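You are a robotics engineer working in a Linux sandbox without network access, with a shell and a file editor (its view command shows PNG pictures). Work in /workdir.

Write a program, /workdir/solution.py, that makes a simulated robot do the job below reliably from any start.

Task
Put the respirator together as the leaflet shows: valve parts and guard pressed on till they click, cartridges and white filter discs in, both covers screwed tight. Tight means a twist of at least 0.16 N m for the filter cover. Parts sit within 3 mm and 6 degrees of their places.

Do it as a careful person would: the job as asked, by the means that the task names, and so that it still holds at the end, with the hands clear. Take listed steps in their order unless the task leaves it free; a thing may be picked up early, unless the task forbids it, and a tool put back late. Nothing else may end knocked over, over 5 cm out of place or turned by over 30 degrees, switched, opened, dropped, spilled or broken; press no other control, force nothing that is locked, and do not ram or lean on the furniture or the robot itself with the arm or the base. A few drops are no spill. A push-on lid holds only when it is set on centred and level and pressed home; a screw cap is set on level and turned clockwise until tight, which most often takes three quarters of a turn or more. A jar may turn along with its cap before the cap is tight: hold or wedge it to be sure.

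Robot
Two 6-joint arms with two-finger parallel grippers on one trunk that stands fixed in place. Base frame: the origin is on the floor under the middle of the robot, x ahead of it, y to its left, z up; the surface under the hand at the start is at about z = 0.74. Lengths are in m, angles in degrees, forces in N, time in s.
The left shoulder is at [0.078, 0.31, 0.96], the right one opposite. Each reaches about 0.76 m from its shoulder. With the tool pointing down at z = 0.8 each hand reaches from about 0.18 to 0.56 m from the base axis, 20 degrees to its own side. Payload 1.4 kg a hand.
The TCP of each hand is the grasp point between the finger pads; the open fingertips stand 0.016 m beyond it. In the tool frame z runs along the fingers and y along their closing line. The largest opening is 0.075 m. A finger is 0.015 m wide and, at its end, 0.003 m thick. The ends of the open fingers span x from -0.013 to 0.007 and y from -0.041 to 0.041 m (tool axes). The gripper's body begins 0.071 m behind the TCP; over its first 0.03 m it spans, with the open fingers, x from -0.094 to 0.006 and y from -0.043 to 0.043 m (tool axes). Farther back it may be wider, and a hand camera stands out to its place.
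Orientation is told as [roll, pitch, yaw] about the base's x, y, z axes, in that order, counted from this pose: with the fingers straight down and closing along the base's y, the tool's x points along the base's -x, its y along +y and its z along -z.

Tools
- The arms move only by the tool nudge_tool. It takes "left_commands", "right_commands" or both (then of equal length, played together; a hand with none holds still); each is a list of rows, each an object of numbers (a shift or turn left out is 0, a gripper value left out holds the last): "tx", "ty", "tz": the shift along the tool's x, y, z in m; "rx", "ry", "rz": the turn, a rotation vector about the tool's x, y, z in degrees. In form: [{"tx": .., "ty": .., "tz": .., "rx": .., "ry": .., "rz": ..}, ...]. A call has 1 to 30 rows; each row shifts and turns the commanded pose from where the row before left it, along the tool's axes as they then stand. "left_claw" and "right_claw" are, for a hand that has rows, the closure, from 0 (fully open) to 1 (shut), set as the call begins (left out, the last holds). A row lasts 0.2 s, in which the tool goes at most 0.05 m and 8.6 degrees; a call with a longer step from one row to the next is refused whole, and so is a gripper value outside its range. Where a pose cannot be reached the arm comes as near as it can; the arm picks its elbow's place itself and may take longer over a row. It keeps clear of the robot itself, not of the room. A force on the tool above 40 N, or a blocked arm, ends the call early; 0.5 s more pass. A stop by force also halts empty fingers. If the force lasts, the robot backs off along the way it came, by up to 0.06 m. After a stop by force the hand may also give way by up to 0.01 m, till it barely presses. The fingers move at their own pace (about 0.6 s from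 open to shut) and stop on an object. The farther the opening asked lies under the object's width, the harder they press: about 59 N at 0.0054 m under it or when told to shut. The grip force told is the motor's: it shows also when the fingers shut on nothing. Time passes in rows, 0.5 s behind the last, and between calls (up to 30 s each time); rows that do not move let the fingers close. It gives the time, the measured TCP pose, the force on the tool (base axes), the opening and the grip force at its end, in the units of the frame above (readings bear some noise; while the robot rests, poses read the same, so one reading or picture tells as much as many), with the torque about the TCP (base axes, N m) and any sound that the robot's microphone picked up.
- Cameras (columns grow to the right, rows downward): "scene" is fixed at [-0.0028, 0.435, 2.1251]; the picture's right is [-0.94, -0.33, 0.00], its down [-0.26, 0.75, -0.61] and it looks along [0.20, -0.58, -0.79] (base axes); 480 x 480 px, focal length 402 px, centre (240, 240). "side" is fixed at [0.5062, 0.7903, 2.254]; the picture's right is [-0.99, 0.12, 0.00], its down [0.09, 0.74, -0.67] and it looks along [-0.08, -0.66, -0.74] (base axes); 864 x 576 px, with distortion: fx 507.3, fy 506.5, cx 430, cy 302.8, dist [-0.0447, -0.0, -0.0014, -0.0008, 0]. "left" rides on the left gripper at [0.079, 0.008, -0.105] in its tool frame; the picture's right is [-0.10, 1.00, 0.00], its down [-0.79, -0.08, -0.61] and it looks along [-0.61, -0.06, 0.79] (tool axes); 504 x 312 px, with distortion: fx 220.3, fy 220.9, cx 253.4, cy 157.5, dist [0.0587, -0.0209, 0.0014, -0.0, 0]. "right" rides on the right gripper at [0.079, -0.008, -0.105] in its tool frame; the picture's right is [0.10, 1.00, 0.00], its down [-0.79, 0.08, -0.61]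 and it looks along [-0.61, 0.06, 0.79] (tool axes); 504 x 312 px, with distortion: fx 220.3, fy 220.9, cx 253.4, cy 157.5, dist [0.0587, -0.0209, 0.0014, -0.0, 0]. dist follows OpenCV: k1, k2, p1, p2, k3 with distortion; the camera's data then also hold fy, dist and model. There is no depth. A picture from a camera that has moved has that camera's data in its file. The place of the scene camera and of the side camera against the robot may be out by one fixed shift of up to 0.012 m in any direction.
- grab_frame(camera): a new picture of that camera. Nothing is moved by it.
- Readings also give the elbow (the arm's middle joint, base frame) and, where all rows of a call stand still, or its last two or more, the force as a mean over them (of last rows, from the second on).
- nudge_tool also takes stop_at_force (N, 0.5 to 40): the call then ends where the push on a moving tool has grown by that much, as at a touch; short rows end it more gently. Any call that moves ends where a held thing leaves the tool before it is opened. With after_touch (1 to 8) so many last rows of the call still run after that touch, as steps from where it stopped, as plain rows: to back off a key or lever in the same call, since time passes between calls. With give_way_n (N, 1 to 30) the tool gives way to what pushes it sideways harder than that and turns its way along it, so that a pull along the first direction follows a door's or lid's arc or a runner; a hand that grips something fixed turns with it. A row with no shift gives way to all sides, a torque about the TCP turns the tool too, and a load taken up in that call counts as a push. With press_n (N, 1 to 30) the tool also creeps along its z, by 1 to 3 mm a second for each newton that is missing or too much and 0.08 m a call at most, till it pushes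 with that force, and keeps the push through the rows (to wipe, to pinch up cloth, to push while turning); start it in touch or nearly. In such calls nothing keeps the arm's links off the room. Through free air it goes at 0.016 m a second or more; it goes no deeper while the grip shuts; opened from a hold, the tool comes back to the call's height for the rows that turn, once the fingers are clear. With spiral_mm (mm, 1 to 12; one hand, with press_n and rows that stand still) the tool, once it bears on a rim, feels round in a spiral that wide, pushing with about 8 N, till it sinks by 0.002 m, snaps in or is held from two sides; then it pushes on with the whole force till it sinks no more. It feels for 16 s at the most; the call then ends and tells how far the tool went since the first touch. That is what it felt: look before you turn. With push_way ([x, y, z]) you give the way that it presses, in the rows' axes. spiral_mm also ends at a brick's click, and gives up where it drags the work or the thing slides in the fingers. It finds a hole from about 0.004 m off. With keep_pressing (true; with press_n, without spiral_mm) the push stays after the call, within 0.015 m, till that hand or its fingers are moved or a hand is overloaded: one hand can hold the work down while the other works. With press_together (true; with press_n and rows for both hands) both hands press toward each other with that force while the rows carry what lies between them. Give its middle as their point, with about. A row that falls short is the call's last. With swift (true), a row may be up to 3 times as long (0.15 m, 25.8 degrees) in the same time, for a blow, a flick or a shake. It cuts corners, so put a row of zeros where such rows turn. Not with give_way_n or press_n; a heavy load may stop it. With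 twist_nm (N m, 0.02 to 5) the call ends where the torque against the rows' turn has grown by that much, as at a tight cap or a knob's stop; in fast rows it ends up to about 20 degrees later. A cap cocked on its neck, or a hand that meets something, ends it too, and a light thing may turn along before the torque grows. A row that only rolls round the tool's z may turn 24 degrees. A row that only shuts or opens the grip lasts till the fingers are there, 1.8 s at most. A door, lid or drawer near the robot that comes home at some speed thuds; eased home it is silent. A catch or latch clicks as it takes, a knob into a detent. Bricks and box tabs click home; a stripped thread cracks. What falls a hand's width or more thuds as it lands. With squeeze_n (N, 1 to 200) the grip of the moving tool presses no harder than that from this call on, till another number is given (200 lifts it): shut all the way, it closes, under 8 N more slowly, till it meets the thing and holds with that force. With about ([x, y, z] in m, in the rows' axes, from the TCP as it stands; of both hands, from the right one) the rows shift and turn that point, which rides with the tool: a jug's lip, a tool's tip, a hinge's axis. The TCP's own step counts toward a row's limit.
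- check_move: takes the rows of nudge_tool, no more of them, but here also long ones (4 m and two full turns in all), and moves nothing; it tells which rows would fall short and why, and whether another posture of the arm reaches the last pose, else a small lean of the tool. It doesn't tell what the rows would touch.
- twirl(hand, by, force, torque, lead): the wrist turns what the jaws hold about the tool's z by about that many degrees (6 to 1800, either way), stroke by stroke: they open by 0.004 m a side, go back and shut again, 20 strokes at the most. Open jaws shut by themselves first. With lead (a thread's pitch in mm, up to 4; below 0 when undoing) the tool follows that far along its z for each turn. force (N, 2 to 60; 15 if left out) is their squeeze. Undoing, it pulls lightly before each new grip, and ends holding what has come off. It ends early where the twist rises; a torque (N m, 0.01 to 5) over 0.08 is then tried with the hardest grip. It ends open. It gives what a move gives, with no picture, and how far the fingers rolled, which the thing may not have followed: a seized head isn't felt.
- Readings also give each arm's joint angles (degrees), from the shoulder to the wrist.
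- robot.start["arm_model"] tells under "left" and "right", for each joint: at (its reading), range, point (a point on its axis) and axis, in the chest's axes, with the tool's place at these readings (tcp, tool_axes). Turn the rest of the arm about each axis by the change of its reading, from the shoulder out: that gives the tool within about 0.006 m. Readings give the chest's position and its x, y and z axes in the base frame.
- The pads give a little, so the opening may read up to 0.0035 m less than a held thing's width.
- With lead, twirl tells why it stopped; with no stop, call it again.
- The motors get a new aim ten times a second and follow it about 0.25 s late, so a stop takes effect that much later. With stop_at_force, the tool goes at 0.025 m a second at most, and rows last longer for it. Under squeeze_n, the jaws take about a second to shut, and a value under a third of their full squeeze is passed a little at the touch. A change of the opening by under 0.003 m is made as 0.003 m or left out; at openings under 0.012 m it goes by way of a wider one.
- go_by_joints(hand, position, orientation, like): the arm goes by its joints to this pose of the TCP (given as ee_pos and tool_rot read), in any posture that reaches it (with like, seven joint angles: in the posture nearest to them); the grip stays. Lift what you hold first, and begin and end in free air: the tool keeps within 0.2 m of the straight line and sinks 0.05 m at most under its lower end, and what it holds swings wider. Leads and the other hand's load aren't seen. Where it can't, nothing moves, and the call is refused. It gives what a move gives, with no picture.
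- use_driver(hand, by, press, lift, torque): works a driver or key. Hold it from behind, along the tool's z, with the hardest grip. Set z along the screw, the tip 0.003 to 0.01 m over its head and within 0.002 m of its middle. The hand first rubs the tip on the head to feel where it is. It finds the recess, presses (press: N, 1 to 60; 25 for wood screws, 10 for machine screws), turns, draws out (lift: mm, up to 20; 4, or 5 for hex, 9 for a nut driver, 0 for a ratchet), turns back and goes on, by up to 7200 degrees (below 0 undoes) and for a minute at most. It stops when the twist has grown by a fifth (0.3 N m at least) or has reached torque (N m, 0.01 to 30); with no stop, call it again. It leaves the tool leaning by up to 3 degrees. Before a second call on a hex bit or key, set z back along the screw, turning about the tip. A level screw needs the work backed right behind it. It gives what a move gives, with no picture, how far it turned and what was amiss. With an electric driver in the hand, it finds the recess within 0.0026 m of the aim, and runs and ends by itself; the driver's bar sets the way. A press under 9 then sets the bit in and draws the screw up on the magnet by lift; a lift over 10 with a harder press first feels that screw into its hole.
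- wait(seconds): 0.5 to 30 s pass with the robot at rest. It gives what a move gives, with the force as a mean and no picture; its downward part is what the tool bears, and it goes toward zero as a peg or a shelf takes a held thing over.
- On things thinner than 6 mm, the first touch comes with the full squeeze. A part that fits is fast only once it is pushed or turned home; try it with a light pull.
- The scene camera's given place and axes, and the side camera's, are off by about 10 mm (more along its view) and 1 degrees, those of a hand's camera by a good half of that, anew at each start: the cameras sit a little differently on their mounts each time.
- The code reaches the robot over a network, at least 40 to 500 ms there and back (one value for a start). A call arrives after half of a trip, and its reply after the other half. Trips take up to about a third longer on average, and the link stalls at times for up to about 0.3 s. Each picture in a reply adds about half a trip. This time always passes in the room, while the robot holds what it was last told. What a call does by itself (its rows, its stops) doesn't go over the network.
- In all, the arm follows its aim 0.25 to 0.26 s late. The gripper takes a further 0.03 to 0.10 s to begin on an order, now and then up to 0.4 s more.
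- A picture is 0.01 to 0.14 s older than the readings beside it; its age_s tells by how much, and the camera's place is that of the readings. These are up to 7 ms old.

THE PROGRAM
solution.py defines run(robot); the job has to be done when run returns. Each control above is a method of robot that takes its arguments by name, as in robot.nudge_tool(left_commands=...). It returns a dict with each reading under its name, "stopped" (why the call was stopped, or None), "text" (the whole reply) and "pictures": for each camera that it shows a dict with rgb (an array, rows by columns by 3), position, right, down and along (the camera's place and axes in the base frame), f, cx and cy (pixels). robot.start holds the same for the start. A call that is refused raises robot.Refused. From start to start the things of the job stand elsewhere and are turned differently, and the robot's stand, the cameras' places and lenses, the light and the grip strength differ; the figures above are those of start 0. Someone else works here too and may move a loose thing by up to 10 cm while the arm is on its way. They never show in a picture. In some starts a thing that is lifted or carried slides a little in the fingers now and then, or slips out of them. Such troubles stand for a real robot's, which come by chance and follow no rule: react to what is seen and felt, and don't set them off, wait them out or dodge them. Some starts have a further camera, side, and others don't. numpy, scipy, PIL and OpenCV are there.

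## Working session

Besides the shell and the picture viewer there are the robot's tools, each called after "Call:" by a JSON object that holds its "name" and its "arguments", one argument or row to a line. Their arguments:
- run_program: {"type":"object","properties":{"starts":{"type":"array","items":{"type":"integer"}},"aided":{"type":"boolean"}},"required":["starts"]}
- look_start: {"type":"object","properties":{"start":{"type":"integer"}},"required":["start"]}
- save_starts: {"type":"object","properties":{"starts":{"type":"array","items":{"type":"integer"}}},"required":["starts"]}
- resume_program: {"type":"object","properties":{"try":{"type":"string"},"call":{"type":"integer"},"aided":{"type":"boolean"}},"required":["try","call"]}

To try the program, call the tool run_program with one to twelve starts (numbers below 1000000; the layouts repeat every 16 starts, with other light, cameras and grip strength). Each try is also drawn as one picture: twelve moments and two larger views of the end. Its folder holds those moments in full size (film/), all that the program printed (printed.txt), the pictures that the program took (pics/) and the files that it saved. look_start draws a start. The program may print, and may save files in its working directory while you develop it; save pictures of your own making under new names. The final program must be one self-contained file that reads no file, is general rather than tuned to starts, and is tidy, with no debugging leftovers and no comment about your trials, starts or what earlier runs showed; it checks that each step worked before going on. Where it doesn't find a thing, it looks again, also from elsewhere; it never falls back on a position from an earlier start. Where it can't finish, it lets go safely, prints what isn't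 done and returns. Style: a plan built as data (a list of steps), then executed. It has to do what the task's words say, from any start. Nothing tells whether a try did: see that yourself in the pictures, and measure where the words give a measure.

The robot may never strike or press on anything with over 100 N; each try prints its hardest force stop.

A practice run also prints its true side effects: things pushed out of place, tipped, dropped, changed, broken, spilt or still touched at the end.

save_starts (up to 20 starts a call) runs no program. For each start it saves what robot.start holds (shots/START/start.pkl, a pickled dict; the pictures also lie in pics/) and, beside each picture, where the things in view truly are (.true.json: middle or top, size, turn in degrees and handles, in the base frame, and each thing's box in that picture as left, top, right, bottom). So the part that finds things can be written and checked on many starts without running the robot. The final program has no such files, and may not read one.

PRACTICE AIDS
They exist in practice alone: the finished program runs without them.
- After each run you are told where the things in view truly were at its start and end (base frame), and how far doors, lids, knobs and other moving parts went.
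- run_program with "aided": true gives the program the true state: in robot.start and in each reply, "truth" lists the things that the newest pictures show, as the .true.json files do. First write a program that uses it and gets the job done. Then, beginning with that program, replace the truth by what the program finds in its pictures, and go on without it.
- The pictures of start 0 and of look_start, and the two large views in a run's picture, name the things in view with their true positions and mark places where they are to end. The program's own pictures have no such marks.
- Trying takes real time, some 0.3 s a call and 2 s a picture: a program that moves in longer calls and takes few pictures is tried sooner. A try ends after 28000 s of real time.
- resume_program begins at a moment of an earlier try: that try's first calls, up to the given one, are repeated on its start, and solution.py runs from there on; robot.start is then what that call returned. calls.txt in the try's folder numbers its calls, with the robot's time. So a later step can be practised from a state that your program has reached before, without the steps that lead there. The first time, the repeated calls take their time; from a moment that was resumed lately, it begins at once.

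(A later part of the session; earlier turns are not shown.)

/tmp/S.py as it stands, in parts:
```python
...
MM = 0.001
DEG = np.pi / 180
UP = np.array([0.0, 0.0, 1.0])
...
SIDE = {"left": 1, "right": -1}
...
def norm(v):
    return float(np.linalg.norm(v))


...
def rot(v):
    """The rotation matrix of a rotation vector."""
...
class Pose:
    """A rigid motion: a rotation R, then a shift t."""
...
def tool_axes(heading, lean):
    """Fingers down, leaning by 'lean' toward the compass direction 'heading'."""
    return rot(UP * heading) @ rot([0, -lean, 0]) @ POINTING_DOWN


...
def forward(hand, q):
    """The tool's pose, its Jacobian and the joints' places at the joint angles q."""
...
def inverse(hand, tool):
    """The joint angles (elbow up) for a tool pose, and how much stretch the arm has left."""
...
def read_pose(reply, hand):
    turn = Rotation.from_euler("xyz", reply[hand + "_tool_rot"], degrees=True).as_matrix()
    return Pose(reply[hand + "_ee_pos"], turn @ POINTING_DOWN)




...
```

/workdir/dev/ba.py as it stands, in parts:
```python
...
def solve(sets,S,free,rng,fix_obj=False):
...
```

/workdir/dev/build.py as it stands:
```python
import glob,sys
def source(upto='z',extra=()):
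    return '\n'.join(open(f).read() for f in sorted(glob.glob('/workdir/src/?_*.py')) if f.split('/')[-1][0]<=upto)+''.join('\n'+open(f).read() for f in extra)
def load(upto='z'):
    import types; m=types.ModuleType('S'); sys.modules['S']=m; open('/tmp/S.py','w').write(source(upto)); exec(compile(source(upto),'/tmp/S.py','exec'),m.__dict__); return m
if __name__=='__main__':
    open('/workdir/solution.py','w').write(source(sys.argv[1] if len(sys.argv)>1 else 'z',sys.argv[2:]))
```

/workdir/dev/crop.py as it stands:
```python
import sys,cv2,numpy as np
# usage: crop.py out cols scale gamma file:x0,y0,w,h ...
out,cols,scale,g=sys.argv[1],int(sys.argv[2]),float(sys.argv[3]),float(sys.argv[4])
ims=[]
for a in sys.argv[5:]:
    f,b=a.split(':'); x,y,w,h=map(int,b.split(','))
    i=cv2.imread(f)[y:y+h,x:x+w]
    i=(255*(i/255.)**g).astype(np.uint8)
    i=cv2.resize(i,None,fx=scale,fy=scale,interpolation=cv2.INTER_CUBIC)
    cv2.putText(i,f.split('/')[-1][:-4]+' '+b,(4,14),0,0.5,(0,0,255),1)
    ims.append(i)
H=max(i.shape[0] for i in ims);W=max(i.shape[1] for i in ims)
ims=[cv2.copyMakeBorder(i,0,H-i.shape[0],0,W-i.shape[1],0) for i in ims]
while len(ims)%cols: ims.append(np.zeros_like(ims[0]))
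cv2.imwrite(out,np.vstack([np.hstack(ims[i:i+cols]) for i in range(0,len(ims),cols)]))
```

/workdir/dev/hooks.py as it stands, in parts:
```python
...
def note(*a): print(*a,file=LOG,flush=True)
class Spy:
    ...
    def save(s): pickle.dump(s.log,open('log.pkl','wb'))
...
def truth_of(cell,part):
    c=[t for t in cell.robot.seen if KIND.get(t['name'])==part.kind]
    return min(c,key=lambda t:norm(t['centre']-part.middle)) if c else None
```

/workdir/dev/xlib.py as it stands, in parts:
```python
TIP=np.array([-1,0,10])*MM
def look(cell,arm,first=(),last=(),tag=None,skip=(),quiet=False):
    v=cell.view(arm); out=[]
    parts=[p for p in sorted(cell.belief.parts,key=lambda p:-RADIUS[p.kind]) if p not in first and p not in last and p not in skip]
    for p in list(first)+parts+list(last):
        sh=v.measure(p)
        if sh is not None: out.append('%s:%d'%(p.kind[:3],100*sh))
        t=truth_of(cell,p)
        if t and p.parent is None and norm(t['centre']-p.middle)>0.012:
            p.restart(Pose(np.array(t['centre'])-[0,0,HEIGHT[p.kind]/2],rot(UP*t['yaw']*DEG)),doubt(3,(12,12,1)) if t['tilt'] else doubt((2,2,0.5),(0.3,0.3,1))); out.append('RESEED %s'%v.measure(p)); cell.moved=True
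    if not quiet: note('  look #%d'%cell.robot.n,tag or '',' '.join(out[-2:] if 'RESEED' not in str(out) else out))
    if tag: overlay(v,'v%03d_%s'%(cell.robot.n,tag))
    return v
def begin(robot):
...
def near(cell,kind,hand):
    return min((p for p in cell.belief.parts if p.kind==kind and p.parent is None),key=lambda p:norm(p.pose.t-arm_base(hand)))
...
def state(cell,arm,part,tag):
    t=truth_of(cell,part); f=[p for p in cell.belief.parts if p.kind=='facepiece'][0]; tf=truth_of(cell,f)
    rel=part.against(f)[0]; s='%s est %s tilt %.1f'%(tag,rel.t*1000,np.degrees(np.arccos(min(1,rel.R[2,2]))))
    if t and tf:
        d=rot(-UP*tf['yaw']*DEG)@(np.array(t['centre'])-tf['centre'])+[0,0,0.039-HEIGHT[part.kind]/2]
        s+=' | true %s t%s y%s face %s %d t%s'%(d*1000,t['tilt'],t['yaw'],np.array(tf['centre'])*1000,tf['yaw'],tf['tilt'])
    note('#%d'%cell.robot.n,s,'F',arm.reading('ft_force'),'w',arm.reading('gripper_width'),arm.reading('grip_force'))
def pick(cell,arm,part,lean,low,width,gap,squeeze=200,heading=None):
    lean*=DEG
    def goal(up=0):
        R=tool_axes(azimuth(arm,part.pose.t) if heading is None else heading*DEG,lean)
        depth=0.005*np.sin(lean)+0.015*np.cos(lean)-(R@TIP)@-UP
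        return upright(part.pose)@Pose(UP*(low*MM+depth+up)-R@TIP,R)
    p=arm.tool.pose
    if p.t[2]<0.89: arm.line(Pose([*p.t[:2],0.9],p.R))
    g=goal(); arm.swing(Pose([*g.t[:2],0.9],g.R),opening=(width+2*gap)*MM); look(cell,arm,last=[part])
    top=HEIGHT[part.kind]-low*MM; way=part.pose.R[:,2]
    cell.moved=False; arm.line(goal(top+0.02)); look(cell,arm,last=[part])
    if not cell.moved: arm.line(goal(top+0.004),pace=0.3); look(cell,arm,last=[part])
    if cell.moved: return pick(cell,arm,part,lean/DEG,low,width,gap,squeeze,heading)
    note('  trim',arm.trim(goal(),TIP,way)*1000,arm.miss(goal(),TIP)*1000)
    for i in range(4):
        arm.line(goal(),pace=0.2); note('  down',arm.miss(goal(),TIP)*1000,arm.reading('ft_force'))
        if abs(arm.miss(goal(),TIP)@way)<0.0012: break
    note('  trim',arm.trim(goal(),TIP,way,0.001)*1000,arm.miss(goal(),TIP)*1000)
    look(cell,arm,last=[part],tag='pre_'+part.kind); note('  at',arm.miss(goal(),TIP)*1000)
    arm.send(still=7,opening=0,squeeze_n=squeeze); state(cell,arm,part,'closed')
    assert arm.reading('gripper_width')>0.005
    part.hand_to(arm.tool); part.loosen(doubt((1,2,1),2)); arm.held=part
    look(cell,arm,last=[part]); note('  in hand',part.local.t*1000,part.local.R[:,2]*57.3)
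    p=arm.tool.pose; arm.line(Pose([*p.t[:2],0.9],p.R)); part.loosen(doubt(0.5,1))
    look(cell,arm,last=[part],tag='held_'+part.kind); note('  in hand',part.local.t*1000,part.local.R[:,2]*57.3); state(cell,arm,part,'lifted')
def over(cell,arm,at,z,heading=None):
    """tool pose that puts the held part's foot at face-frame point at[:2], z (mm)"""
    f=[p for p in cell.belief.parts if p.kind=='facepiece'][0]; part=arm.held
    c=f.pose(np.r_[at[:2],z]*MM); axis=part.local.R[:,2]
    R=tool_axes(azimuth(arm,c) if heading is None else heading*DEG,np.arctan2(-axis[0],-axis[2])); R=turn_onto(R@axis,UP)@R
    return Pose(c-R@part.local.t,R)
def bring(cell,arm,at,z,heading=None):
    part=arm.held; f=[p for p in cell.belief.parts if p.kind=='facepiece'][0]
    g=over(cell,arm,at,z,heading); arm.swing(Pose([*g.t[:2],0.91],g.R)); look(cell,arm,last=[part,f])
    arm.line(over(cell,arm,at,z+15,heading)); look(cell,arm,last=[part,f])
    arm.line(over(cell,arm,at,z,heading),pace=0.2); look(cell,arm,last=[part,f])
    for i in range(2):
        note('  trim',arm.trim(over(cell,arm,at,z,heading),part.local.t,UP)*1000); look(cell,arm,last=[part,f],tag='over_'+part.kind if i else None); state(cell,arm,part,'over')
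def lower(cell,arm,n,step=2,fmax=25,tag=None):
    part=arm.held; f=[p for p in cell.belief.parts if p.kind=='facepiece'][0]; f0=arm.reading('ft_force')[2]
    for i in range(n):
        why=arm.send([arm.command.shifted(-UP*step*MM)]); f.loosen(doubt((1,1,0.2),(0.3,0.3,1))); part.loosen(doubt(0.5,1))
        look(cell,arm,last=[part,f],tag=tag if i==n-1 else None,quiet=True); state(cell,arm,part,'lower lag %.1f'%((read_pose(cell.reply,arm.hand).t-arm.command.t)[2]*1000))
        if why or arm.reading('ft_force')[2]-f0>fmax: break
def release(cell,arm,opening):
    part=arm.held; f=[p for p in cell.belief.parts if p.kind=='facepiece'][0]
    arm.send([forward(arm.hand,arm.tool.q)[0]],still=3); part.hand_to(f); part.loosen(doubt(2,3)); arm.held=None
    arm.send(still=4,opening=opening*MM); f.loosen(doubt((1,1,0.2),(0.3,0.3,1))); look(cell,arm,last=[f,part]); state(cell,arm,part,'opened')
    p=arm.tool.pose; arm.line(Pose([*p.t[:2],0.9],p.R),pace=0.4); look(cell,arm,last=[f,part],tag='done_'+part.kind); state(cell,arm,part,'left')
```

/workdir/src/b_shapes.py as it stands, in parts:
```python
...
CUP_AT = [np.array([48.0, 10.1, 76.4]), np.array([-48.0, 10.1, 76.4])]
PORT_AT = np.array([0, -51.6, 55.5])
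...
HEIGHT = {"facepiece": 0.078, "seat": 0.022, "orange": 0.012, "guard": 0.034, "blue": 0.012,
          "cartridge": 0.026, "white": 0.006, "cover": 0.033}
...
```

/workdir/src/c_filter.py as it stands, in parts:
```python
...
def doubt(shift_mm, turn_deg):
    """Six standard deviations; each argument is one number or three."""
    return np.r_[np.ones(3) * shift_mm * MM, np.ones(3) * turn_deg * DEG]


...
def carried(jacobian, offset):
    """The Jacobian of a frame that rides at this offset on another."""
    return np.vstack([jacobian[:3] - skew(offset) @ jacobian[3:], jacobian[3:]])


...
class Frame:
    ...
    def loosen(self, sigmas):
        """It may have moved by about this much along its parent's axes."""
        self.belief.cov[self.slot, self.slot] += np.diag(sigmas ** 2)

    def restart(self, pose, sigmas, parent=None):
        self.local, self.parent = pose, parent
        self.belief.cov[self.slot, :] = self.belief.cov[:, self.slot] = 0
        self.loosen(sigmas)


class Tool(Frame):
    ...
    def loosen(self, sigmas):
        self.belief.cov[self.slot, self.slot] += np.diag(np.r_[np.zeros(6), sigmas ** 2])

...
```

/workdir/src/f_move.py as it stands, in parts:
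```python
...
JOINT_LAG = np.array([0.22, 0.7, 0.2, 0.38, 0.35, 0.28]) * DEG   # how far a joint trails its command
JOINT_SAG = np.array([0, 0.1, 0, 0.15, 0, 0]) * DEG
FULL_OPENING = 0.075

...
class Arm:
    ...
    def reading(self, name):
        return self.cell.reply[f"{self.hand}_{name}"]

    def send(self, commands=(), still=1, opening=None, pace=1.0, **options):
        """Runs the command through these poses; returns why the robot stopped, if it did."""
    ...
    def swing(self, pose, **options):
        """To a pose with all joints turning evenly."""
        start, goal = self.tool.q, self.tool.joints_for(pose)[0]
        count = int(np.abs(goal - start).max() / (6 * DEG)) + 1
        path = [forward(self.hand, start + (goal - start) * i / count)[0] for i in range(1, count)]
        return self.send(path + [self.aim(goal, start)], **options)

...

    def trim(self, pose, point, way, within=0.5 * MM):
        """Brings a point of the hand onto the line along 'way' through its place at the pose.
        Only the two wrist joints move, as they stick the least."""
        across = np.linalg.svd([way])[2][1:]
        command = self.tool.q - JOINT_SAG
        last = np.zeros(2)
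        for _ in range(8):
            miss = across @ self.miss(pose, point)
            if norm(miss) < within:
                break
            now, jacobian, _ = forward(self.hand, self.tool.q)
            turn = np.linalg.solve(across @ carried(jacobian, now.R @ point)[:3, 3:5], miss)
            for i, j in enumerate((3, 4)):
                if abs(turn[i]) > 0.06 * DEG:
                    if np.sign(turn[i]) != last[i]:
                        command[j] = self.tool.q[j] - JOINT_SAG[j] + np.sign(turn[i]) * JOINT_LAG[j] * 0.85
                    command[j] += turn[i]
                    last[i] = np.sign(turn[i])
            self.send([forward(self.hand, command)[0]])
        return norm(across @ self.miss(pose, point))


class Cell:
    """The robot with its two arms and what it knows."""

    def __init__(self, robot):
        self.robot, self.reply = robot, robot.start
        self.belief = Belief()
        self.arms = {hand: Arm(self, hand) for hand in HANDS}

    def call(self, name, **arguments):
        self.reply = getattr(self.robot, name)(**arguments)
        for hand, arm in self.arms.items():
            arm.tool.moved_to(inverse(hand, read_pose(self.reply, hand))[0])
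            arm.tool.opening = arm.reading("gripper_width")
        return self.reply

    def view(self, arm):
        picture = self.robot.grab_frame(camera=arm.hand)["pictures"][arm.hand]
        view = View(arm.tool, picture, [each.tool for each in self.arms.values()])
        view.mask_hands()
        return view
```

```bash
cd /workdir/runs/013_start1 && cut -c1-200 log.txt | head -90; ls *.jpg
```

```text
  look #29  blu:100 sea:100
  look #31  whi:100 sea:58
  look #33  whi:81 sea:58
  trim 0.20322168195830018 [ -1.2   3.4 -18.3]
  down [-0.8 -2.  -1. ] [0.6, -0.7, 1.7]
  trim 0.825957171434051 [ 0.5  0.7 -1. ]
  look #43 pre_seat ora:93 sea:56
  at [ 0.6  1.3 -0.5]
#44 closed est [-101.2 -131.2    1.3] tilt 6.2 | true [-100.6 -129.6    1. ] t5 y-15.0 face [ 472. -148.  787.] -88 t0 F [-0.4, -0.8, 0.5] w 0.0288 50.2
  look #45  ora:100 sea:100
  in hand [ 0.7 -1.4 24.1] [-15.6   6.8 -54.7]
  look #47 held_seat blu:100 sea:70
  in hand [ 0.8 -2.3 24.2] [-14.3   6.8 -55.1]
#47 lifted est [ -96.2 -133.4  124.8] tilt 0.8 | true [ -97.7 -133.7  126. ] t4 y-15.0 face [ 472. -148.  787.] -88 t0 F [0.3, -0.5, -3.8] w 0.0288 49.8
  look #49  sea:51 fac:81
  look #51  sea:96 fac:87
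  look #53  sea:90 fac:85
  trim 1.6754519387695157
  look #62  sea:87 fac:81
#62 over est [  0.4 -53.4  60.3] tilt 1.5 | true [  0.1 -53.   61. ] t4 y-35.0 face [ 472. -148.  787.] -88 t0 F [-2.1, -1.7, -0.8] w 0.0286 50.0
  trim 0.4528819575451259
  look #64 over_seat sea:90 fac:82
#64 over est [ -0.3 -51.   60.2] tilt 2.3 | true [ -0.8 -51.   61. ] t4 y-35.0 face [ 472. -148.  787.] -88 t0 F [0.0, 0.6, -0.6] w 0.0286 49.5
#66 lower lag 1.0 est [ -1.1 -49.   60.1] tilt 3.7 | true [ -1.7 -49.   61. ] t4 y-35.0 face [ 472. -148.  787.] -88 t0 F [-2.3, -0.6, 1.3] w 0.0286 49.1
#68 lower lag 3.1 est [ -1.4 -48.3  60.3] tilt 4.4 | true [ -1.7 -49.   61. ] t3 y-35.0 face [ 472. -148.  787.] -88 t0 F [0.0, -0.9, 0.8] w 0.0286 49.8
#70 lower lag 4.9 est [ -2.1 -46.5  59.7] tilt 5.5 | true [ -1.6 -47.   61. ] t3 y-35.0 face [ 472. -148.  787.] -88 t0 F [-0.8, 0.7, 1.4] w 0.0286 49.2
#72 lower lag 5.5 est [ -2.6 -45.4  58.1] tilt 6.2 | true [ -2.6 -46.9  60. ] t3 y-35.0 face [ 472. -148.  787.] -88 t0 F [-0.2, -0.8, 2.5] w 0.0286 50.3
#74 lower lag 6.4 est [ -2.9 -44.7  56.7] tilt 6.5 | true [ -2.6 -45.9  59. ] t3 y-35.0 face [ 472. -148.  787.] -88 t0 F [0.3, -0.1, 2.8] w 0.0286 49.8
#76 lower lag 8.2 est [ -3.3 -43.9  56.4] tilt 6.9 | true [ -2.6 -45.9  58. ] t3 y-35.0 face [ 472. -148.  787.] -88 t0 F [0.2, -0.6, 2.9] w 0.0286 49.5
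#78 lower lag 9.9 est [ -3.7 -43.   56.1] tilt 7.3 | true [ -2.6 -44.9  58. ] t3 y-35.0 face [ 472. -148.  787.] -88 t0 F [0.9, -0.3, 4.5] w 0.0286 49.8
#80 lower lag 11.8 est [ -4.2 -42.2  55.9] tilt 7.8 | true [ -3.5 -43.9  58. ] t2 y-35.0 face [ 472. -148.  787.] -88 t0 F [-1.0, -0.5, 5.0] w 0.0286 50.3
#82 lower lag 13.8 est [ -4.8 -41.4  55.8] tilt 8.1 | true [ -3.5 -43.9  58. ] t2 y-35.0 face [ 472. -148.  787.] -88 t0 F [1.7, 0.3, 6.1] w 0.0286 49.9
#84 lower lag 15.5 est [ -5.4 -40.5  55.5] tilt 8.6 | true [ -4.5 -42.9  58. ] t2 y-35.0 face [ 472. -148.  787.] -88 t0 F [2.8, -0.6, 7.0] w 0.0286 49.4
#86 lower lag 17.4 est [ -6.1 -39.4  55.4] tilt 9.0 | true [ -5.5 -41.8  58. ] t2 y-35.0 face [ 472. -148.  787.] -88 t0 F [1.3, 0.7, 8.0] w 0.0286 49.6
#88 lower lag 19.2 est [ -6.6 -38.7  55.4] tilt 9.1 | true [ -5.5 -41.8  58. ] t1 y-35.0 face [ 472. -148.  787.] -88 t0 F [0.6, 0.0, 9.1] w 0.0286 49.6
#90 lower lag 20.8 est [ -7.1 -38.   55.2] tilt 9.3 | true [ -5.4 -40.8  58. ] t1 y-35.0 face [ 472. -147.  787.] -88 t0 F [0.0, -0.1, 9.1] w 0.0286 50.1
#92 lower lag 22.7 est [ -7.5 -37.6  55.4] tilt 9.3 | true [ -5.4 -39.8  58. ] t1 y-35.0 face [ 472. -147.  787.] -88 t0 F [0.0, 0.5, 9.7] w 0.0286 49.4
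#94 lower lag 24.6 est [ -8.3 -36.3  55. ] tilt 9.9 | true [ -5.7 -39.9  58. ] t1 y-35.0 face [ 473. -147.  787.] -89 t0 F [0.2, 0.0, 11.1] w 0.0286 49.6
#96 lower lag 26.5 est [ -8.5 -35.6  55.1] tilt 10.1 | true [ -6.7 -38.9  58. ] t0 y-35.0 face [ 473. -147.  787.] -89 t0 F [-1.9, -1.2, 11.2] w 0.0286 49.9
#98 lower lag 28.4 est [ -8.9 -35.   55.1] tilt 10.4 | true [ -6.7 -38.9  58. ] t0 y-35.0 face [ 473. -147.  787.] -89 t0 F [-1.8, -1.7, 11.8] w 0.0286 49.3
#100 lower lag 30.0 est [ -9.2 -34.4  54.9] tilt 10.4 | true [ -7.7 -37.9  58. ] t0 y-34.0 face [ 473. -147.  787.] -89 t0 F [-2.7, -0.8, 12.2] w 0.0286 49.0
#102 lower lag 32.0 est [ -9.3 -34.2  55.2] tilt 10.3 | true [ -7.7 -37.9  58. ] t0 y-34.0 face [ 473. -147.  787.] -89 t0 F [-2.0, -0.5, 13.2] w 0.0286 49.5
#104 lower lag 33.9 est [ -9.6 -33.8  55.1] tilt 10.2 | true [ -7.6 -36.9  58. ] t0 y-34.0 face [ 473. -147.  787.] -89 t0 F [-1.9, -0.4, 13.6] w 0.0286 49.8
  look #107  fac:74 sea:62
#107 opened est [-11.1 -34.   54.9] tilt 5.9 | true [-12.5 -29.8  52. ] t60 y-53.0 face [ 474. -147.  787.] -89 t0 F [0.1, -0.3, 0.1] w 0.0418 0.0
  look #109 done_seat fac:79 sea:30
#109 left est [-11.1 -34.   54.9] tilt 5.8 | true [-12.5 -29.8  52. ] t60 y-53.0 face [ 474. -147.  787.] -89 t0 F [0.2, 1.3, -2.2] w 0.0418 0.0
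v043_pre_seat.jpg
v047_held_seat.jpg
v064_over_seat.jpg
v104_in.jpg
v109_done_seat.jpg
```

```bash
cd /workdir/runs/013_start1 && python3 ../../dev/crop.py ../../dev/a.png 4 1 1 v043_pre_seat.jpg:280,150,450,450 v047_held_seat.jpg:280,150,450,450 v064_over_seat.jpg:280,150,450,450 v104_in.jpg:280,150,450,450 && cd /workdir && python3 - <<'E'
import sys,pickle; sys.path.insert(0,'dev')
import build; build.load('a'); from S import *
np.set_printoptions(precision=2,suppress=True,linewidth=200)
L=pickle.load(open('runs/013_start1/log.pkl','rb')); h='right'
c=read_pose(L[0][2],h); D=[];T=[]
for i,(n,kw,r) in enumerate(L):
    if n!='nudge_tool' or h+'_commands' not in kw: continue
    for row in kw[h+'_commands']:
        g=lambda k:row.get(k,0)
        c=c@Pose([g('tx'),g('ty'),g('tz')],rot(np.array([g('rx'),g('ry'),g('rz')])*DEG))
    q=inverse(h,read_pose(r,h))[0]; d=inverse(h,c)[0]-q; J=forward(h,q)[1]
    tau=-J.T@np.r_[r[h+'_ft_force'],r[h+'_torque']]
    D.append(d);T.append(tau)
    if i>60 and i%8==1: print(i,d/DEG,tau)
D=np.array(D);T=np.array(T)
for j in range(6):
    k,b=np.polyfit(D[:,j],T[:,j],1); print(j,k,b,np.std(T[:,j]-k*D[:,j]-b))
print(L[103][2]['text'])
E
```

```text
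65 [-0.08  0.04  0.21 -0.3  -0.05 -0.07] [-0.13  0.15 -0.56 -0.59  0.08 -0.02]
73 [ 0.04  0.55  0.73 -0.74  0.04 -0.04] [ 0.06  1.01  0.69  0.03 -0.02  0.01]
81 [-0.03  1.29  1.42 -1.54  0.1  -0.12] [ 0.15  2.44  2.02  0.45  0.09 -0.03]
89 [ 0.06  2.16  1.73 -1.83  0.49 -0.02] [ 0.03  3.36  2.15  0.11  0.22 -0.05]
97 [ 0.07  3.04  2.17 -2.23  0.84 -0.1 ] [ 0.35  4.12  2.04 -0.33  0.13 -0.04]
105 [ 0.04  0.25 -0.01  0.08  0.27 -0.06] [ 0.    0.49  0.33  0.07  0.07 -0.01]
0 24.825946955401676 0.03363354260627368 0.2032476709141518
1 69.39336520944767 0.1528848080865266 0.7788730934468417
2 66.57903706556225 -0.012084316620957263 0.6216757799199221
3 -0.9606504903548769 -0.07524218338384295 0.5353853431319255
4 13.970832655562285 0.00453113864536003 0.11204211056298112
5 4.783274106802409 0.005154739232140674 0.04372591623590266
time: 150.3
left_ee_pos: [0.2408, 0.4143, 0.9811]
left_tool_rot: [-0.5, -2.7, 2.3]
left_ft_force: [1.2, 0.4, -0.8]
left_torque: [0.03, -0.01, 0.01]
left_gripper_width: 0.0751
left_grip_force: 0.0
left_joint angles: [-28.4, -6.2, 0.0, 109.8, 74.2, 88.3, -26.1]
left_elbow: [0.052, 0.296, 1.2221]
right_ee_pos: [0.4305, -0.1443, 0.8296]
right_tool_rot: [9.3, -15.9, 16.9]
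right_ft_force: [-1.9, -0.4, 13.6]
right_torque: [-0.1, 0.01, 0.02]
right_gripper_width: 0.0286
right_grip_force: 49.8
right_joint angles: [19.0, 30.3, 0.0, 101.1, 32.3, 81.3, 2.0]
right_elbow: [0.2049, -0.2499, 1.1878]
right joints allow a turn about the tool's z of: [120.0, -120.0]
chest position: [-0.0003, 0.0001, 0.9599]
chest axes: [[1.0, 0.0, 0.0003], [0.0, 1.0, 0.0], [-0.0003, 0.0, 1.0]]
```

View /workdir/dev/a.png

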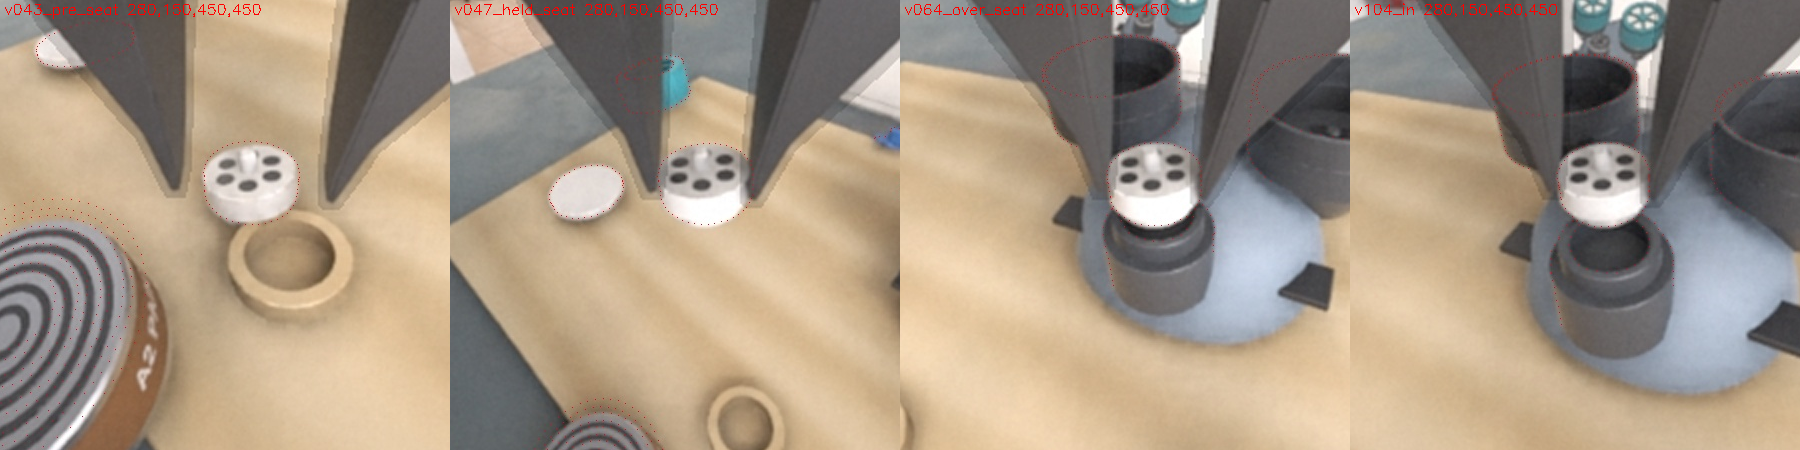

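```bash
cd /workdir && python3 - <<'E'
import sys,pickle; sys.path.insert(0,'dev')
import build; build.load('a'); from S import *
np.set_printoptions(precision=2,suppress=True,linewidth=200)
L=pickle.load(open('runs/013_start1/log.pkl','rb')); h='left'
c=read_pose(L[0][2],h)
for i,(n,kw,r) in enumerate(L):
    if n!='nudge_tool': continue
    for row in kw.get(h+'_commands',[]):
        g=lambda k:row.get(k,0)
        c=c@Pose([g('tx'),g('ty'),g('tz')],rot(np.array([g('rx'),g('ry'),g('rz')])*DEG))
    q=inverse(h,read_pose(r,h))[0]; d=inverse(h,c)[0]-q
    if i<32 or i%10<2: print(i,h+'_commands' in kw,r['time'],d/DEG,q/DEG)
E
```

```text
1 True 3.5 [ 0.19 -0.67  0.35 -0.12 -0.07  0.43] [-28.59  -4.06 108.24  75.13  90.42 -28.89]
2 False 6.4 [ 0.07 -0.61  0.03 -0.04 -0.17  0.21] [-28.46  -4.12 108.56  75.05  90.52 -28.67]
6 True 12.1 [ 0.23  0.    0.67 -0.21 -0.    0.28] [ 26.55  -4.67 117.38  66.11  89.73  11.65]
8 True 15.2 [-0.07  0.98 -1.1  -0.26 -0.52  0.58] [ -2.88   1.07 112.71  64.31  88.22  14.42]
10 True 18.1 [ 0.62  0.51 -0.69 -0.04  0.21 -0.02] [ 7.26 20.09 91.31 61.59 88.02  0.16]
12 True 21.2 [ 0.33  1.12 -1.28  0.62  0.31  0.12] [28.41 30.61 75.08 62.75 89.12  5.99]
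14 True 24.3 [ 0.54 -0.61  0.09  0.54 -0.22  0.56] [38.49 18.74 90.66 68.13 88.22 31.  ]
16 True 29.0 [-0.56 -0.45  0.45  0.24 -0.5  -0.48] [-28.2   -5.84 109.23  74.13  88.46 -26.08]
17 False 32.2 [-0.54 -0.42  0.39  0.25 -0.5  -0.46] [-28.22  -5.87 109.29  74.11  88.45 -26.1 ]
19 False 35.3 [-0.54 -0.37  0.35  0.25 -0.5  -0.46] [-28.22  -5.92 109.33  74.12  88.45 -26.1 ]
21 False 38.3 [-0.51 -0.35  0.29  0.3  -0.5  -0.54] [-28.25  -5.94 109.39  74.07  88.46 -26.02]
23 False 41.4 [-0.54 -0.39  0.28  0.25 -0.55 -0.56] [-28.22  -5.9  109.4   74.12  88.5  -26.  ]
25 False 44.6 [-0.53 -0.37  0.24  0.27 -0.55 -0.55] [-28.23  -5.92 109.44  74.1   88.5  -26.01]
27 False 49.2 [-0.53 -0.32  0.2   0.26 -0.55 -0.55] [-28.23  -5.97 109.48  74.11  88.5  -26.01]
28 False 53.5 [-0.42 -0.28  0.14  0.23 -0.45 -0.45] [-28.34  -6.01 109.53  74.14  88.41 -26.11]
30 False 56.2 [-0.43 -0.25  0.09  0.25 -0.45 -0.45] [-28.33  -6.04 109.58  74.12  88.41 -26.1 ]
40 False 69.9 [-0.43 -0.25  0.06  0.2  -0.5  -0.55] [-28.33  -6.04 109.62  74.17  88.46 -26.01]
41 False 71.9 [-0.46 -0.26  0.09  0.18 -0.5  -0.58] [-28.3   -6.03 109.59  74.19  88.46 -25.98]
50 False 85.7 [-0.45 -0.19  0.01  0.19 -0.5  -0.56] [-28.32  -6.1  109.67  74.17  88.46 -25.99]
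60 False 99.5 [-0.38 -0.19 -0.    0.15 -0.41 -0.5 ] [-28.38  -6.1  109.68  74.22  88.36 -26.06]
61 False 101.0 [-0.38 -0.19 -0.    0.15 -0.41 -0.5 ] [-28.38  -6.1  109.68  74.22  88.36 -26.06]
71 False 112.6 [-0.36 -0.15 -0.08  0.19 -0.41 -0.48] [-28.4   -6.14 109.76  74.18  88.36 -26.08]
81 False 124.3 [-0.37 -0.12 -0.11  0.19 -0.41 -0.49] [-28.39  -6.17 109.78  74.18  88.36 -26.07]
91 False 136.1 [-0.36 -0.1  -0.12  0.18 -0.41 -0.48] [-28.4   -6.19 109.8   74.19  88.36 -26.08]
101 False 147.9 [-0.37 -0.07 -0.13  0.16 -0.41 -0.49] [-28.39  -6.22 109.8   74.21  88.36 -26.07]
```

```bash
cd /workdir && python3 - <<'E'
s=open('src/f_move.py').read()
a=s.index('    def trim('); b=s.index('class Cell')
s=s[:a]+'''    def trim(self, pose, point, within=0.5 * MM, tries=8):
        """Brings a point of the hand to its place at the pose, over a short way.
        Only the shoulder and two wrist joints move, as they stick the least."""
        command, last = self.tool.q - JOINT_SAG, np.zeros(6)
        for _ in range(tries):
            miss = self.miss(pose, point)
            joints = [1, 3, 4] if abs(miss[2]) > 1.2 * MM else [3, 4]
            if len(joints) == 2 and norm(miss[:2]) < within:
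                break
            now, jacobian, _ = forward(self.hand, self.tool.q)
            turns = np.linalg.solve(carried(jacobian, now.R @ point)[:len(joints), joints], miss[:len(joints)])
            poised = command.copy()
            for j, turn in zip(joints, turns):
                if abs(turn) > 0.06 * DEG:
                    if np.sign(turn) != last[j]:
                        poised[j] = self.tool.q[j] - JOINT_SAG[j] + np.sign(turn) * JOINT_LAG[j] * 0.85
                    command[j], last[j] = poised[j] + turn, np.sign(turn)
            count = int(norm(miss) / (2.5 * MM)) + 1
            self.send([forward(self.hand, q)[0] for q in np.linspace(poised, command, count + 1)[1:]])
        return self.miss(pose, point)

    def pushing(self, q, point, force):
        """The command under which the arm, held up at q, pushes with this force at a point of the hand."""
        now, jacobian, _ = forward(self.hand, q + self.tool.error[:6])
        torques = force @ carried(jacobian, now.R @ point)[:3]
        return forward(self.hand, q - JOINT_SAG + torques / JOINT_STIFFNESS)[0]


'''+s[b:]
s=s.replace("FULL_OPENING = 0.075","JOINT_STIFFNESS = np.array([80, 80, 80, 10, 10, 10.0])   # N m a radian\nFULL_OPENING = 0.075")
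open('src/f_move.py','w').write(s)
s=open('dev/xlib.py').read()
a=s.index("    note('  trim',arm.trim(goal(),TIP,way)"); b=s.index("    look(cell,arm,last=[part],tag='pre_'")
s=s[:a]+"""    note('  trim',arm.trim(goal(top+0.003),TIP)*1000)
    note('  down',arm.trim(goal(),TIP,0.001)*1000)
"""+s[b:]
s=s.replace("part.loosen(doubt((1,2,1),2))","part.loosen(doubt((0.7,1.5,0.7),0.5))").replace("part.loosen(doubt(0.5,1))","part.loosen(doubt(0.4,0.3))")
s=s.replace("arm.trim(over(cell,arm,at,z,heading),part.local.t,UP)*1000","arm.trim(over(cell,arm,at,z,heading),part.local.t)*1000")
a=s.index("def lower("); b=s.index("def release(")
s=s[:a]+'''def lower(cell,arm,at,zs,heading=None):
    part=arm.held; f=[p for p in cell.belief.parts if p.kind=='facepiece'][0]
    for z in zs:
        m=arm.trim(over(cell,arm,at,z,heading),part.local.t,tries=3); f.loosen(doubt((1,1,0.2),(0.3,0.3,1))); part.loosen(doubt(0.4,0.3))
        look(cell,arm,last=[part,f],quiet=True); state(cell,arm,part,'to %g'%z)
        if m[2]<-0.003: break
def press(cell,arm,forces,tag=None):
    part=arm.held; f=[p for p in cell.belief.parts if p.kind=='facepiece'][0]; q=arm.tool.q; F0=0
    for F in forces:
        why=arm.send([arm.pushing(q,part.local.t,-UP*x) for x in np.linspace(F0,F,4)[1:]],still=3); F0=F
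        f.loosen(doubt((1,1,0.2),(0.3,0.3,1))); part.loosen(doubt(0.4,0.3)); arm.tool.loosen(doubt(1,0.3))
        look(cell,arm,last=[part,f],tag=tag if F==forces[-1] else None,quiet=True); state(cell,arm,part,'press %g'%F)
        if why: break
    arm.send([arm.pushing(arm.tool.q,part.local.t,-UP*x) for x in np.linspace(F0,0,4)[1:]],still=3)
'''+s[b:]
s=s.replace("'F',arm.reading('ft_force')","'F',cell.reply.get(arm.hand+'_mean force',arm.reading('ft_force'))")
open('dev/xlib.py','w').write(s)
E
cat > dev/x2.py <<'E'
def run(robot):
    cell=begin(robot); a=cell.arms['right']
    try:
        p=near(cell,'seat','right'); pick(cell,a,p,12,7,30,8)
        bring(cell,a,PORT_AT,60); lower(cell,a,PORT_AT,[57,54,51,48,45]); press(cell,a,[5,10,15,20,25,30],'in'); release(cell,a,42)
    finally: cell.robot.save()
E
python3 dev/build.py f dev/hooks.py dev/xlib.py dev/x2.py
```

```text
(no output)
```

Call:
{"name": "run_program", "arguments": {
  "starts": [1],
  "aided": true
}}

```text
start 1: the program ran to its end; ended at 140 s after 85 calls; force stops 0; side effects: none; picture: runs/014_start1/film.png
truly, at the start (base frame, m): respirator facepiece middle [0.472, -0.148, 0.787], turned -88.0 degrees; filter cartridge middle [0.262, -0.056, 0.759], turned 175.0 degrees; white filter disc middle [0.364, 0.114, 0.758], turned -88.0 degrees; filter cartridge middle [0.265, -0.252, 0.759], turned 141.0 degrees; white filter disc middle [0.383, -0.416, 0.758], turned -88.0 degrees; valve seat middle [0.337, -0.051, 0.76], turned -16.0 degrees; orange valve disc middle [0.323, -0.153, 0.754], turned -88.0 degrees; valve guard middle [0.346, -0.217, 0.765], turned 89.0 degrees; blue valve disc middle [0.574, -0.023, 0.752], turned 136.0 degrees; filter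 cover middle [0.5, 0.193, 0.763], turned 21.0 degrees; blue valve disc middle [0.277, -0.356, 0.753], turned -142.0 degrees; filter cover middle [0.592, -0.428, 0.763], turned -96.0 degrees; respirator board middle [0.423, -0.15, 0.748], turned -88.0 degrees; respirator leaflet middle [0.707, -0.15, 0.873], turned -90.0 degrees
truly, at the end (base frame, m): respirator facepiece middle [0.471, -0.147, 0.787], turned -89.0 degrees; filter cartridge middle [0.261, -0.056, 0.759], turned 175.0 degrees; white filter disc middle [0.364, 0.114, 0.758], turned -88.0 degrees; filter cartridge middle [0.265, -0.252, 0.759], turned 141.0 degrees; white filter disc middle [0.383, -0.416, 0.758], turned -88.0 degrees; valve seat middle [0.419, -0.149, 0.811], turned -36.0 degrees; orange valve disc middle [0.323, -0.153, 0.754], turned -88.0 degrees; valve guard middle [0.346, -0.217, 0.765], turned 89.0 degrees; blue valve disc middle [0.574, -0.023, 0.752], turned 136.0 degrees; filter cover middle [0.5, 0.193, 0.763], turned 21.0 degrees; blue valve disc middle [0.277, -0.356, 0.753], turned -142.0 degrees; filter cover middle [0.593, -0.428, 0.763], turned -96.0 degrees; respirator board middle [0.423, -0.149, 0.748], turned -88.0 degrees; respirator leaflet middle [0.707, -0.15, 0.873], turned -90.0 degrees
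```

```bash
cd /workdir/runs/014_start1 && cut -c1-200 log.txt | head -90; ls *.jpg
```

```text
  look #29  blu:100 sea:93
  look #31  whi:100 sea:60
  look #33  whi:73 sea:52
  trim [-0.2 -0.3  0.3]
  down [-0.4 -0.4  0.7]
  look #41 pre_seat ora:100 sea:52
  at [ 0.5 -0.1  0.9]
#42 closed est [-101.7 -131.3    1.3] tilt 9.1 | true [-102.7 -131.5    2. ] t5 y-16.0 face [ 472. -148.  787.] -88 t0 F [1.61, 1.18, -0.24] w 0.0295 49.7
  look #43  ora:94 sea:76
  in hand [ 2.1 -2.7 23. ] [-13.3   4.4 -55.6]
  look #45 held_seat blu:100 sea:68
  in hand [ 1.9 -2.2 22.9] [-13.3   5.2 -55.5]
#45 lifted est [ -99.4 -133.9  127.1] tilt 7.2 | true [-100.7 -133.6  128. ] t5 y-16.0 face [ 472. -148.  787.] -88 t0 F [-0.7, -0.3, -1.7] w 0.0295 50.3
  look #47  sea:57 fac:80
  look #49  sea:90 fac:85
  look #51  sea:84 fac:78
  trim [-0.1  0.3 -0.4]
  look #54  sea:84 fac:83
#54 over est [  0.3 -51.6  60.5] tilt 1.2 | true [ -1.8 -51.   61. ] t10 y-35.0 face [ 472. -148.  787.] -88 t0 F [-1.9, 0.9, 0.2] w 0.0295 49.9
  trim [-0.   0.3 -0.5]
  look #55 over_seat sea:84 fac:86
#55 over est [  0.3 -51.6  60.5] tilt 1.5 | true [ -0.8 -51.   61. ] t10 y-35.0 face [ 472. -148.  787.] -88 t0 F [-1.9, 0.9, 0.2] w 0.0295 49.9
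#59 to 57 est [ -0.7 -52.3  56. ] tilt 1.1 | true [ -1.8 -52.   56. ] t10 y-35.0 face [ 472. -148.  787.] -88 t0 F [-2.0, -0.6, 1.9] w 0.0295 50.0
#63 to 54 est [  0.6 -51.5  55.1] tilt 1.2 | true [ -0.9 -52.   55. ] t9 y-35.0 face [ 472. -148.  787.] -89 t0 F [-2.5, -0.1, 2.5] w 0.0295 49.3
#67 to 51 est [  0.8 -52.3  54.4] tilt 1.2 | true [  0.1 -52.   55. ] t9 y-35.0 face [ 472. -147.  787.] -89 t0 F [-5.3, -2.5, 5.5] w 0.0293 49.9
#69 press 5 est [  1.  -52.7  54.9] tilt 1.3 | true [  0.1 -52.   55. ] t8 y-35.0 face [ 472. -147.  787.] -89 t0 F [0.61, -0.38, 5.15] w 0.0293 49.6
#71 press 10 est [  0.9 -53.   55.2] tilt 1.5 | true [  0.1 -52.   54. ] t8 y-35.0 face [ 472. -147.  787.] -89 t0 F [-0.2, 0.21, 8.28] w 0.0293 49.1
#73 press 15 est [  0.7 -53.1  54.9] tilt 1.9 | true [  0.1 -52.   54. ] t8 y-35.0 face [ 472. -147.  787.] -89 t0 F [-0.76, 0.0, 12.69] w 0.0293 49.1
#75 press 20 est [  0.5 -52.7  54.1] tilt 2.4 | true [  0.1 -53.   53. ] t6 y-36.0 face [ 472. -147.  787.] -89 t1 F [-1.5, -0.43, 16.9] w 0.0295 49.5
   #76 nudge_tool {'heard': 'snap'}
#77 press 25 est [  0.8 -53.3  51.8] tilt 2.7 | true [  0.1 -53.   49. ] t3 y-37.0 face [ 469. -148.  790.] -89 t3 F [1.1, 0.78, 21.64] w 0.0292 48.0
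#79 press 30 est [  0.8 -52.9  52.7] tilt 2.7 | true [  0.1 -53.   50. ] t3 y-37.0 face [ 469. -148.  789.] -89 t3 F [-0.42, 0.18, 24.98] w 0.0292 48.4
  look #83  fac:28 sea:94
#83 opened est [ -2.5 -47.3  57.6] tilt 2.0 | true [  1.1 -52.   52. ] t0 y-36.0 face [ 471. -147.  787.] -89 t0 F [-0.07, -0.06, -0.25] w 0.0421 0.0
  look #85 done_seat fac:74 sea:0
#85 left est [ -1.9 -48.6  56.4] tilt 1.6 | true [  1.1 -52.   52. ] t0 y-36.0 face [ 471. -147.  787.] -89 t0 F [-0.3, 0.4, -2.3] w 0.0421 0.0
v041_pre_seat.jpg
v045_held_seat.jpg
v055_over_seat.jpg
v079_in.jpg
v085_done_seat.jpg
```

```bash
cd /workdir && python3 - <<'E'
s=open('dev/xlib.py').read()
s=s.replace("""        if why: break
    arm.send([arm.pushing(arm.tool.q""","""        if why or heard: break
    arm.send([arm.pushing(arm.tool.q""").replace("still=3); F0=F\n","still=3); F0=F; heard=cell.reply.get('heard')\n")
s=s.replace("def release(cell,arm,opening):","""def resync(cell,part):
    f=[p for p in cell.belief.parts if p.kind=='facepiece'][0]; t=truth_of(cell,part); tf=truth_of(cell,f)
    if t and tf:
        f.restart(Pose(np.array(tf['centre'])-[0,0,0.039],rot(UP*tf['yaw']*DEG)),doubt((1,1,0.3),(0.3,0.3,1)))
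        d=rot(-UP*tf['yaw']*DEG)@(np.array(t['centre'])-tf['centre'])+[0,0,0.039-HEIGHT[part.kind]/2]
        part.restart(Pose(d),doubt(0.7,0.5),f)
def release(cell,arm,opening):""")
s=s.replace("pace=0.4); look(cell,arm,last=[f,part],tag='done_'","pace=0.4); cell.view(arm); resync(cell,part); look(cell,arm,last=[f,part],tag='done_'")
s=s.replace("""    note('  trim',arm.trim(goal(top+0.003),TIP)*1000)
    note('  down',arm.trim(goal(),TIP,0.001)*1000)
""","""    arm.trim(goal(top+0.003),TIP); arm.trim(goal(),TIP,0.001)
""").replace("last=[part]); note('  in hand',part.local.t*1000,part.local.R[:,2]*57.3)\n","last=[part])\n").replace("    if not quiet: note(","    if tag or 'RESEED' in str(out): note(")
s=s.replace("note('  trim',arm.trim(over(cell,arm,at,z,heading),part.local.t)*1000); look(cell,arm,last=[part,f],tag='over_'+part.kind if i else None); state(cell,arm,part,'over')","arm.trim(over(cell,arm,at,z,heading),part.local.t); look(cell,arm,last=[part,f],tag='over_'+part.kind if i else None)\n    state(cell,arm,part,'over')")
s+='''
def park(arm): arm.swing(Pose([0.24,0.42*SIDE[arm.hand],0.98],tool_axes(0,0)))
'''
open('dev/xlib.py','w').write(s)
E
cat > dev/x2.py <<'E'
def run(robot):
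    cell=begin(robot); a=cell.arms['right']
    try:
        p=near(cell,'seat','right'); pick(cell,a,p,12,7,30,8)
        bring(cell,a,PORT_AT,60); lower(cell,a,PORT_AT,[55,50]); press(cell,a,[10,15,20,25,30],'in'); release(cell,a,42)
        p=near(cell,'orange','right'); pick(cell,a,p,12,3,13,7)
        bring(cell,a,PORT_AT,77); lower(cell,a,PORT_AT,[74,71,68,65,62]); press(cell,a,[4,8,12,16,20,25,30],'in'); release(cell,a,24)
        p=near(cell,'guard','right'); pick(cell,a,p,12,18,40,8)
        bring(cell,a,PORT_AT,82); lower(cell,a,PORT_AT,[74,68,62,58,54,50,46]); press(cell,a,[5,10,15,20,25,30],'in'); release(cell,a,52)
        p=near(cell,'blue','right'); pick(cell,a,p,18,3,13,7)
        bring(cell,a,CUP_AT[0],82); lower(cell,a,CUP_AT[0],[72,66,62,58,54,50,46]); press(cell,a,[4,8,12,16,20,25,30],'in'); release(cell,a,22)
        p=near(cell,'cartridge','right'); pick(cell,a,p,12,17,58,7)
        bring(cell,a,CUP_AT[0],82); lower(cell,a,CUP_AT[0],[76,72,68,64,60,56]); press(cell,a,[4],'in'); release(cell,a,72)
        p=near(cell,'white','right'); pick(cell,a,p,10,-2,57,7,squeeze=6)
        bring(cell,a,CUP_AT[0],96); lower(cell,a,CUP_AT[0],[92,88,84,80]); release(cell,a,70)
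    finally: cell.robot.save()
E
python3 dev/build.py f dev/hooks.py dev/xlib.py dev/x2.py
```

```text
(no output)
```

Call:
{"name": "run_program", "arguments": {
  "starts": [1],
  "aided": true
}}

```text
start 1: the program crashed; ended at 156 s after 96 calls; force stops 0; side effects: mask flap is still touched; picture: runs/015_start1/film.png
truly, at the start (base frame, m): respirator facepiece middle [0.472, -0.148, 0.787], turned -88.0 degrees; filter cartridge middle [0.262, -0.056, 0.759], turned 175.0 degrees; white filter disc middle [0.364, 0.114, 0.758], turned -88.0 degrees; filter cartridge middle [0.265, -0.252, 0.759], turned 141.0 degrees; white filter disc middle [0.383, -0.416, 0.758], turned -88.0 degrees; valve seat middle [0.337, -0.051, 0.76], turned -16.0 degrees; orange valve disc middle [0.323, -0.153, 0.754], turned -88.0 degrees; valve guard middle [0.346, -0.217, 0.765], turned 89.0 degrees; blue valve disc middle [0.574, -0.023, 0.752], turned 136.0 degrees; filter cover middle [0.5, 0.193, 0.763], turned 21.0 degrees; blue valve disc middle [0.277, -0.356, 0.753], turned -142.0 degrees; filter cover middle [0.592, -0.428, 0.763], turned -96.0 degrees; respirator board middle [0.423, -0.15, 0.748], turned -88.0 degrees; respirator leaflet middle [0.707, -0.15, 0.873], turned -90.0 degrees
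truly, at the end (base frame, m): respirator facepiece middle [0.473, -0.148, 0.787], turned -88.0 degrees; filter cartridge middle [0.261, -0.056, 0.759], turned 175.0 degrees; white filter disc middle [0.364, 0.113, 0.758], turned -88.0 degrees; filter cartridge middle [0.265, -0.252, 0.759], turned 141.0 degrees; white filter disc middle [0.383, -0.416, 0.758], turned -88.0 degrees; valve seat middle [0.422, -0.15, 0.811], turned -35.0 degrees; orange valve disc middle [0.323, -0.153, 0.754], turned -88.0 degrees; valve guard middle [0.346, -0.217, 0.765], turned 89.0 degrees; blue valve disc middle [0.575, -0.023, 0.752], turned 136.0 degrees; filter cover middle [0.5, 0.193, 0.763], turned 21.0 degrees; blue valve disc middle [0.277, -0.356, 0.753], turned -142.0 degrees; filter cover middle [0.593, -0.428, 0.763], turned -96.0 degrees; respirator board middle [0.423, -0.15, 0.748], turned -88.0 degrees; respirator leaflet middle [0.707, -0.15, 0.873], turned -90.0 degrees
Traceback (most recent call last):
  File "solution.py", line 896, in run
    p=near(cell,'orange','right'); pick(cell,a,p,12,3,13,7)
                                   ~~~~^^^^^^^^^^^^^^^^^^^^
  File "solution.py", line 844, in pick
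    assert arm.reading('gripper_width')>0.005
           ^^^^^^^^^^^^^^^^^^^^^^^^^^^^^^^^^^
AssertionError
```

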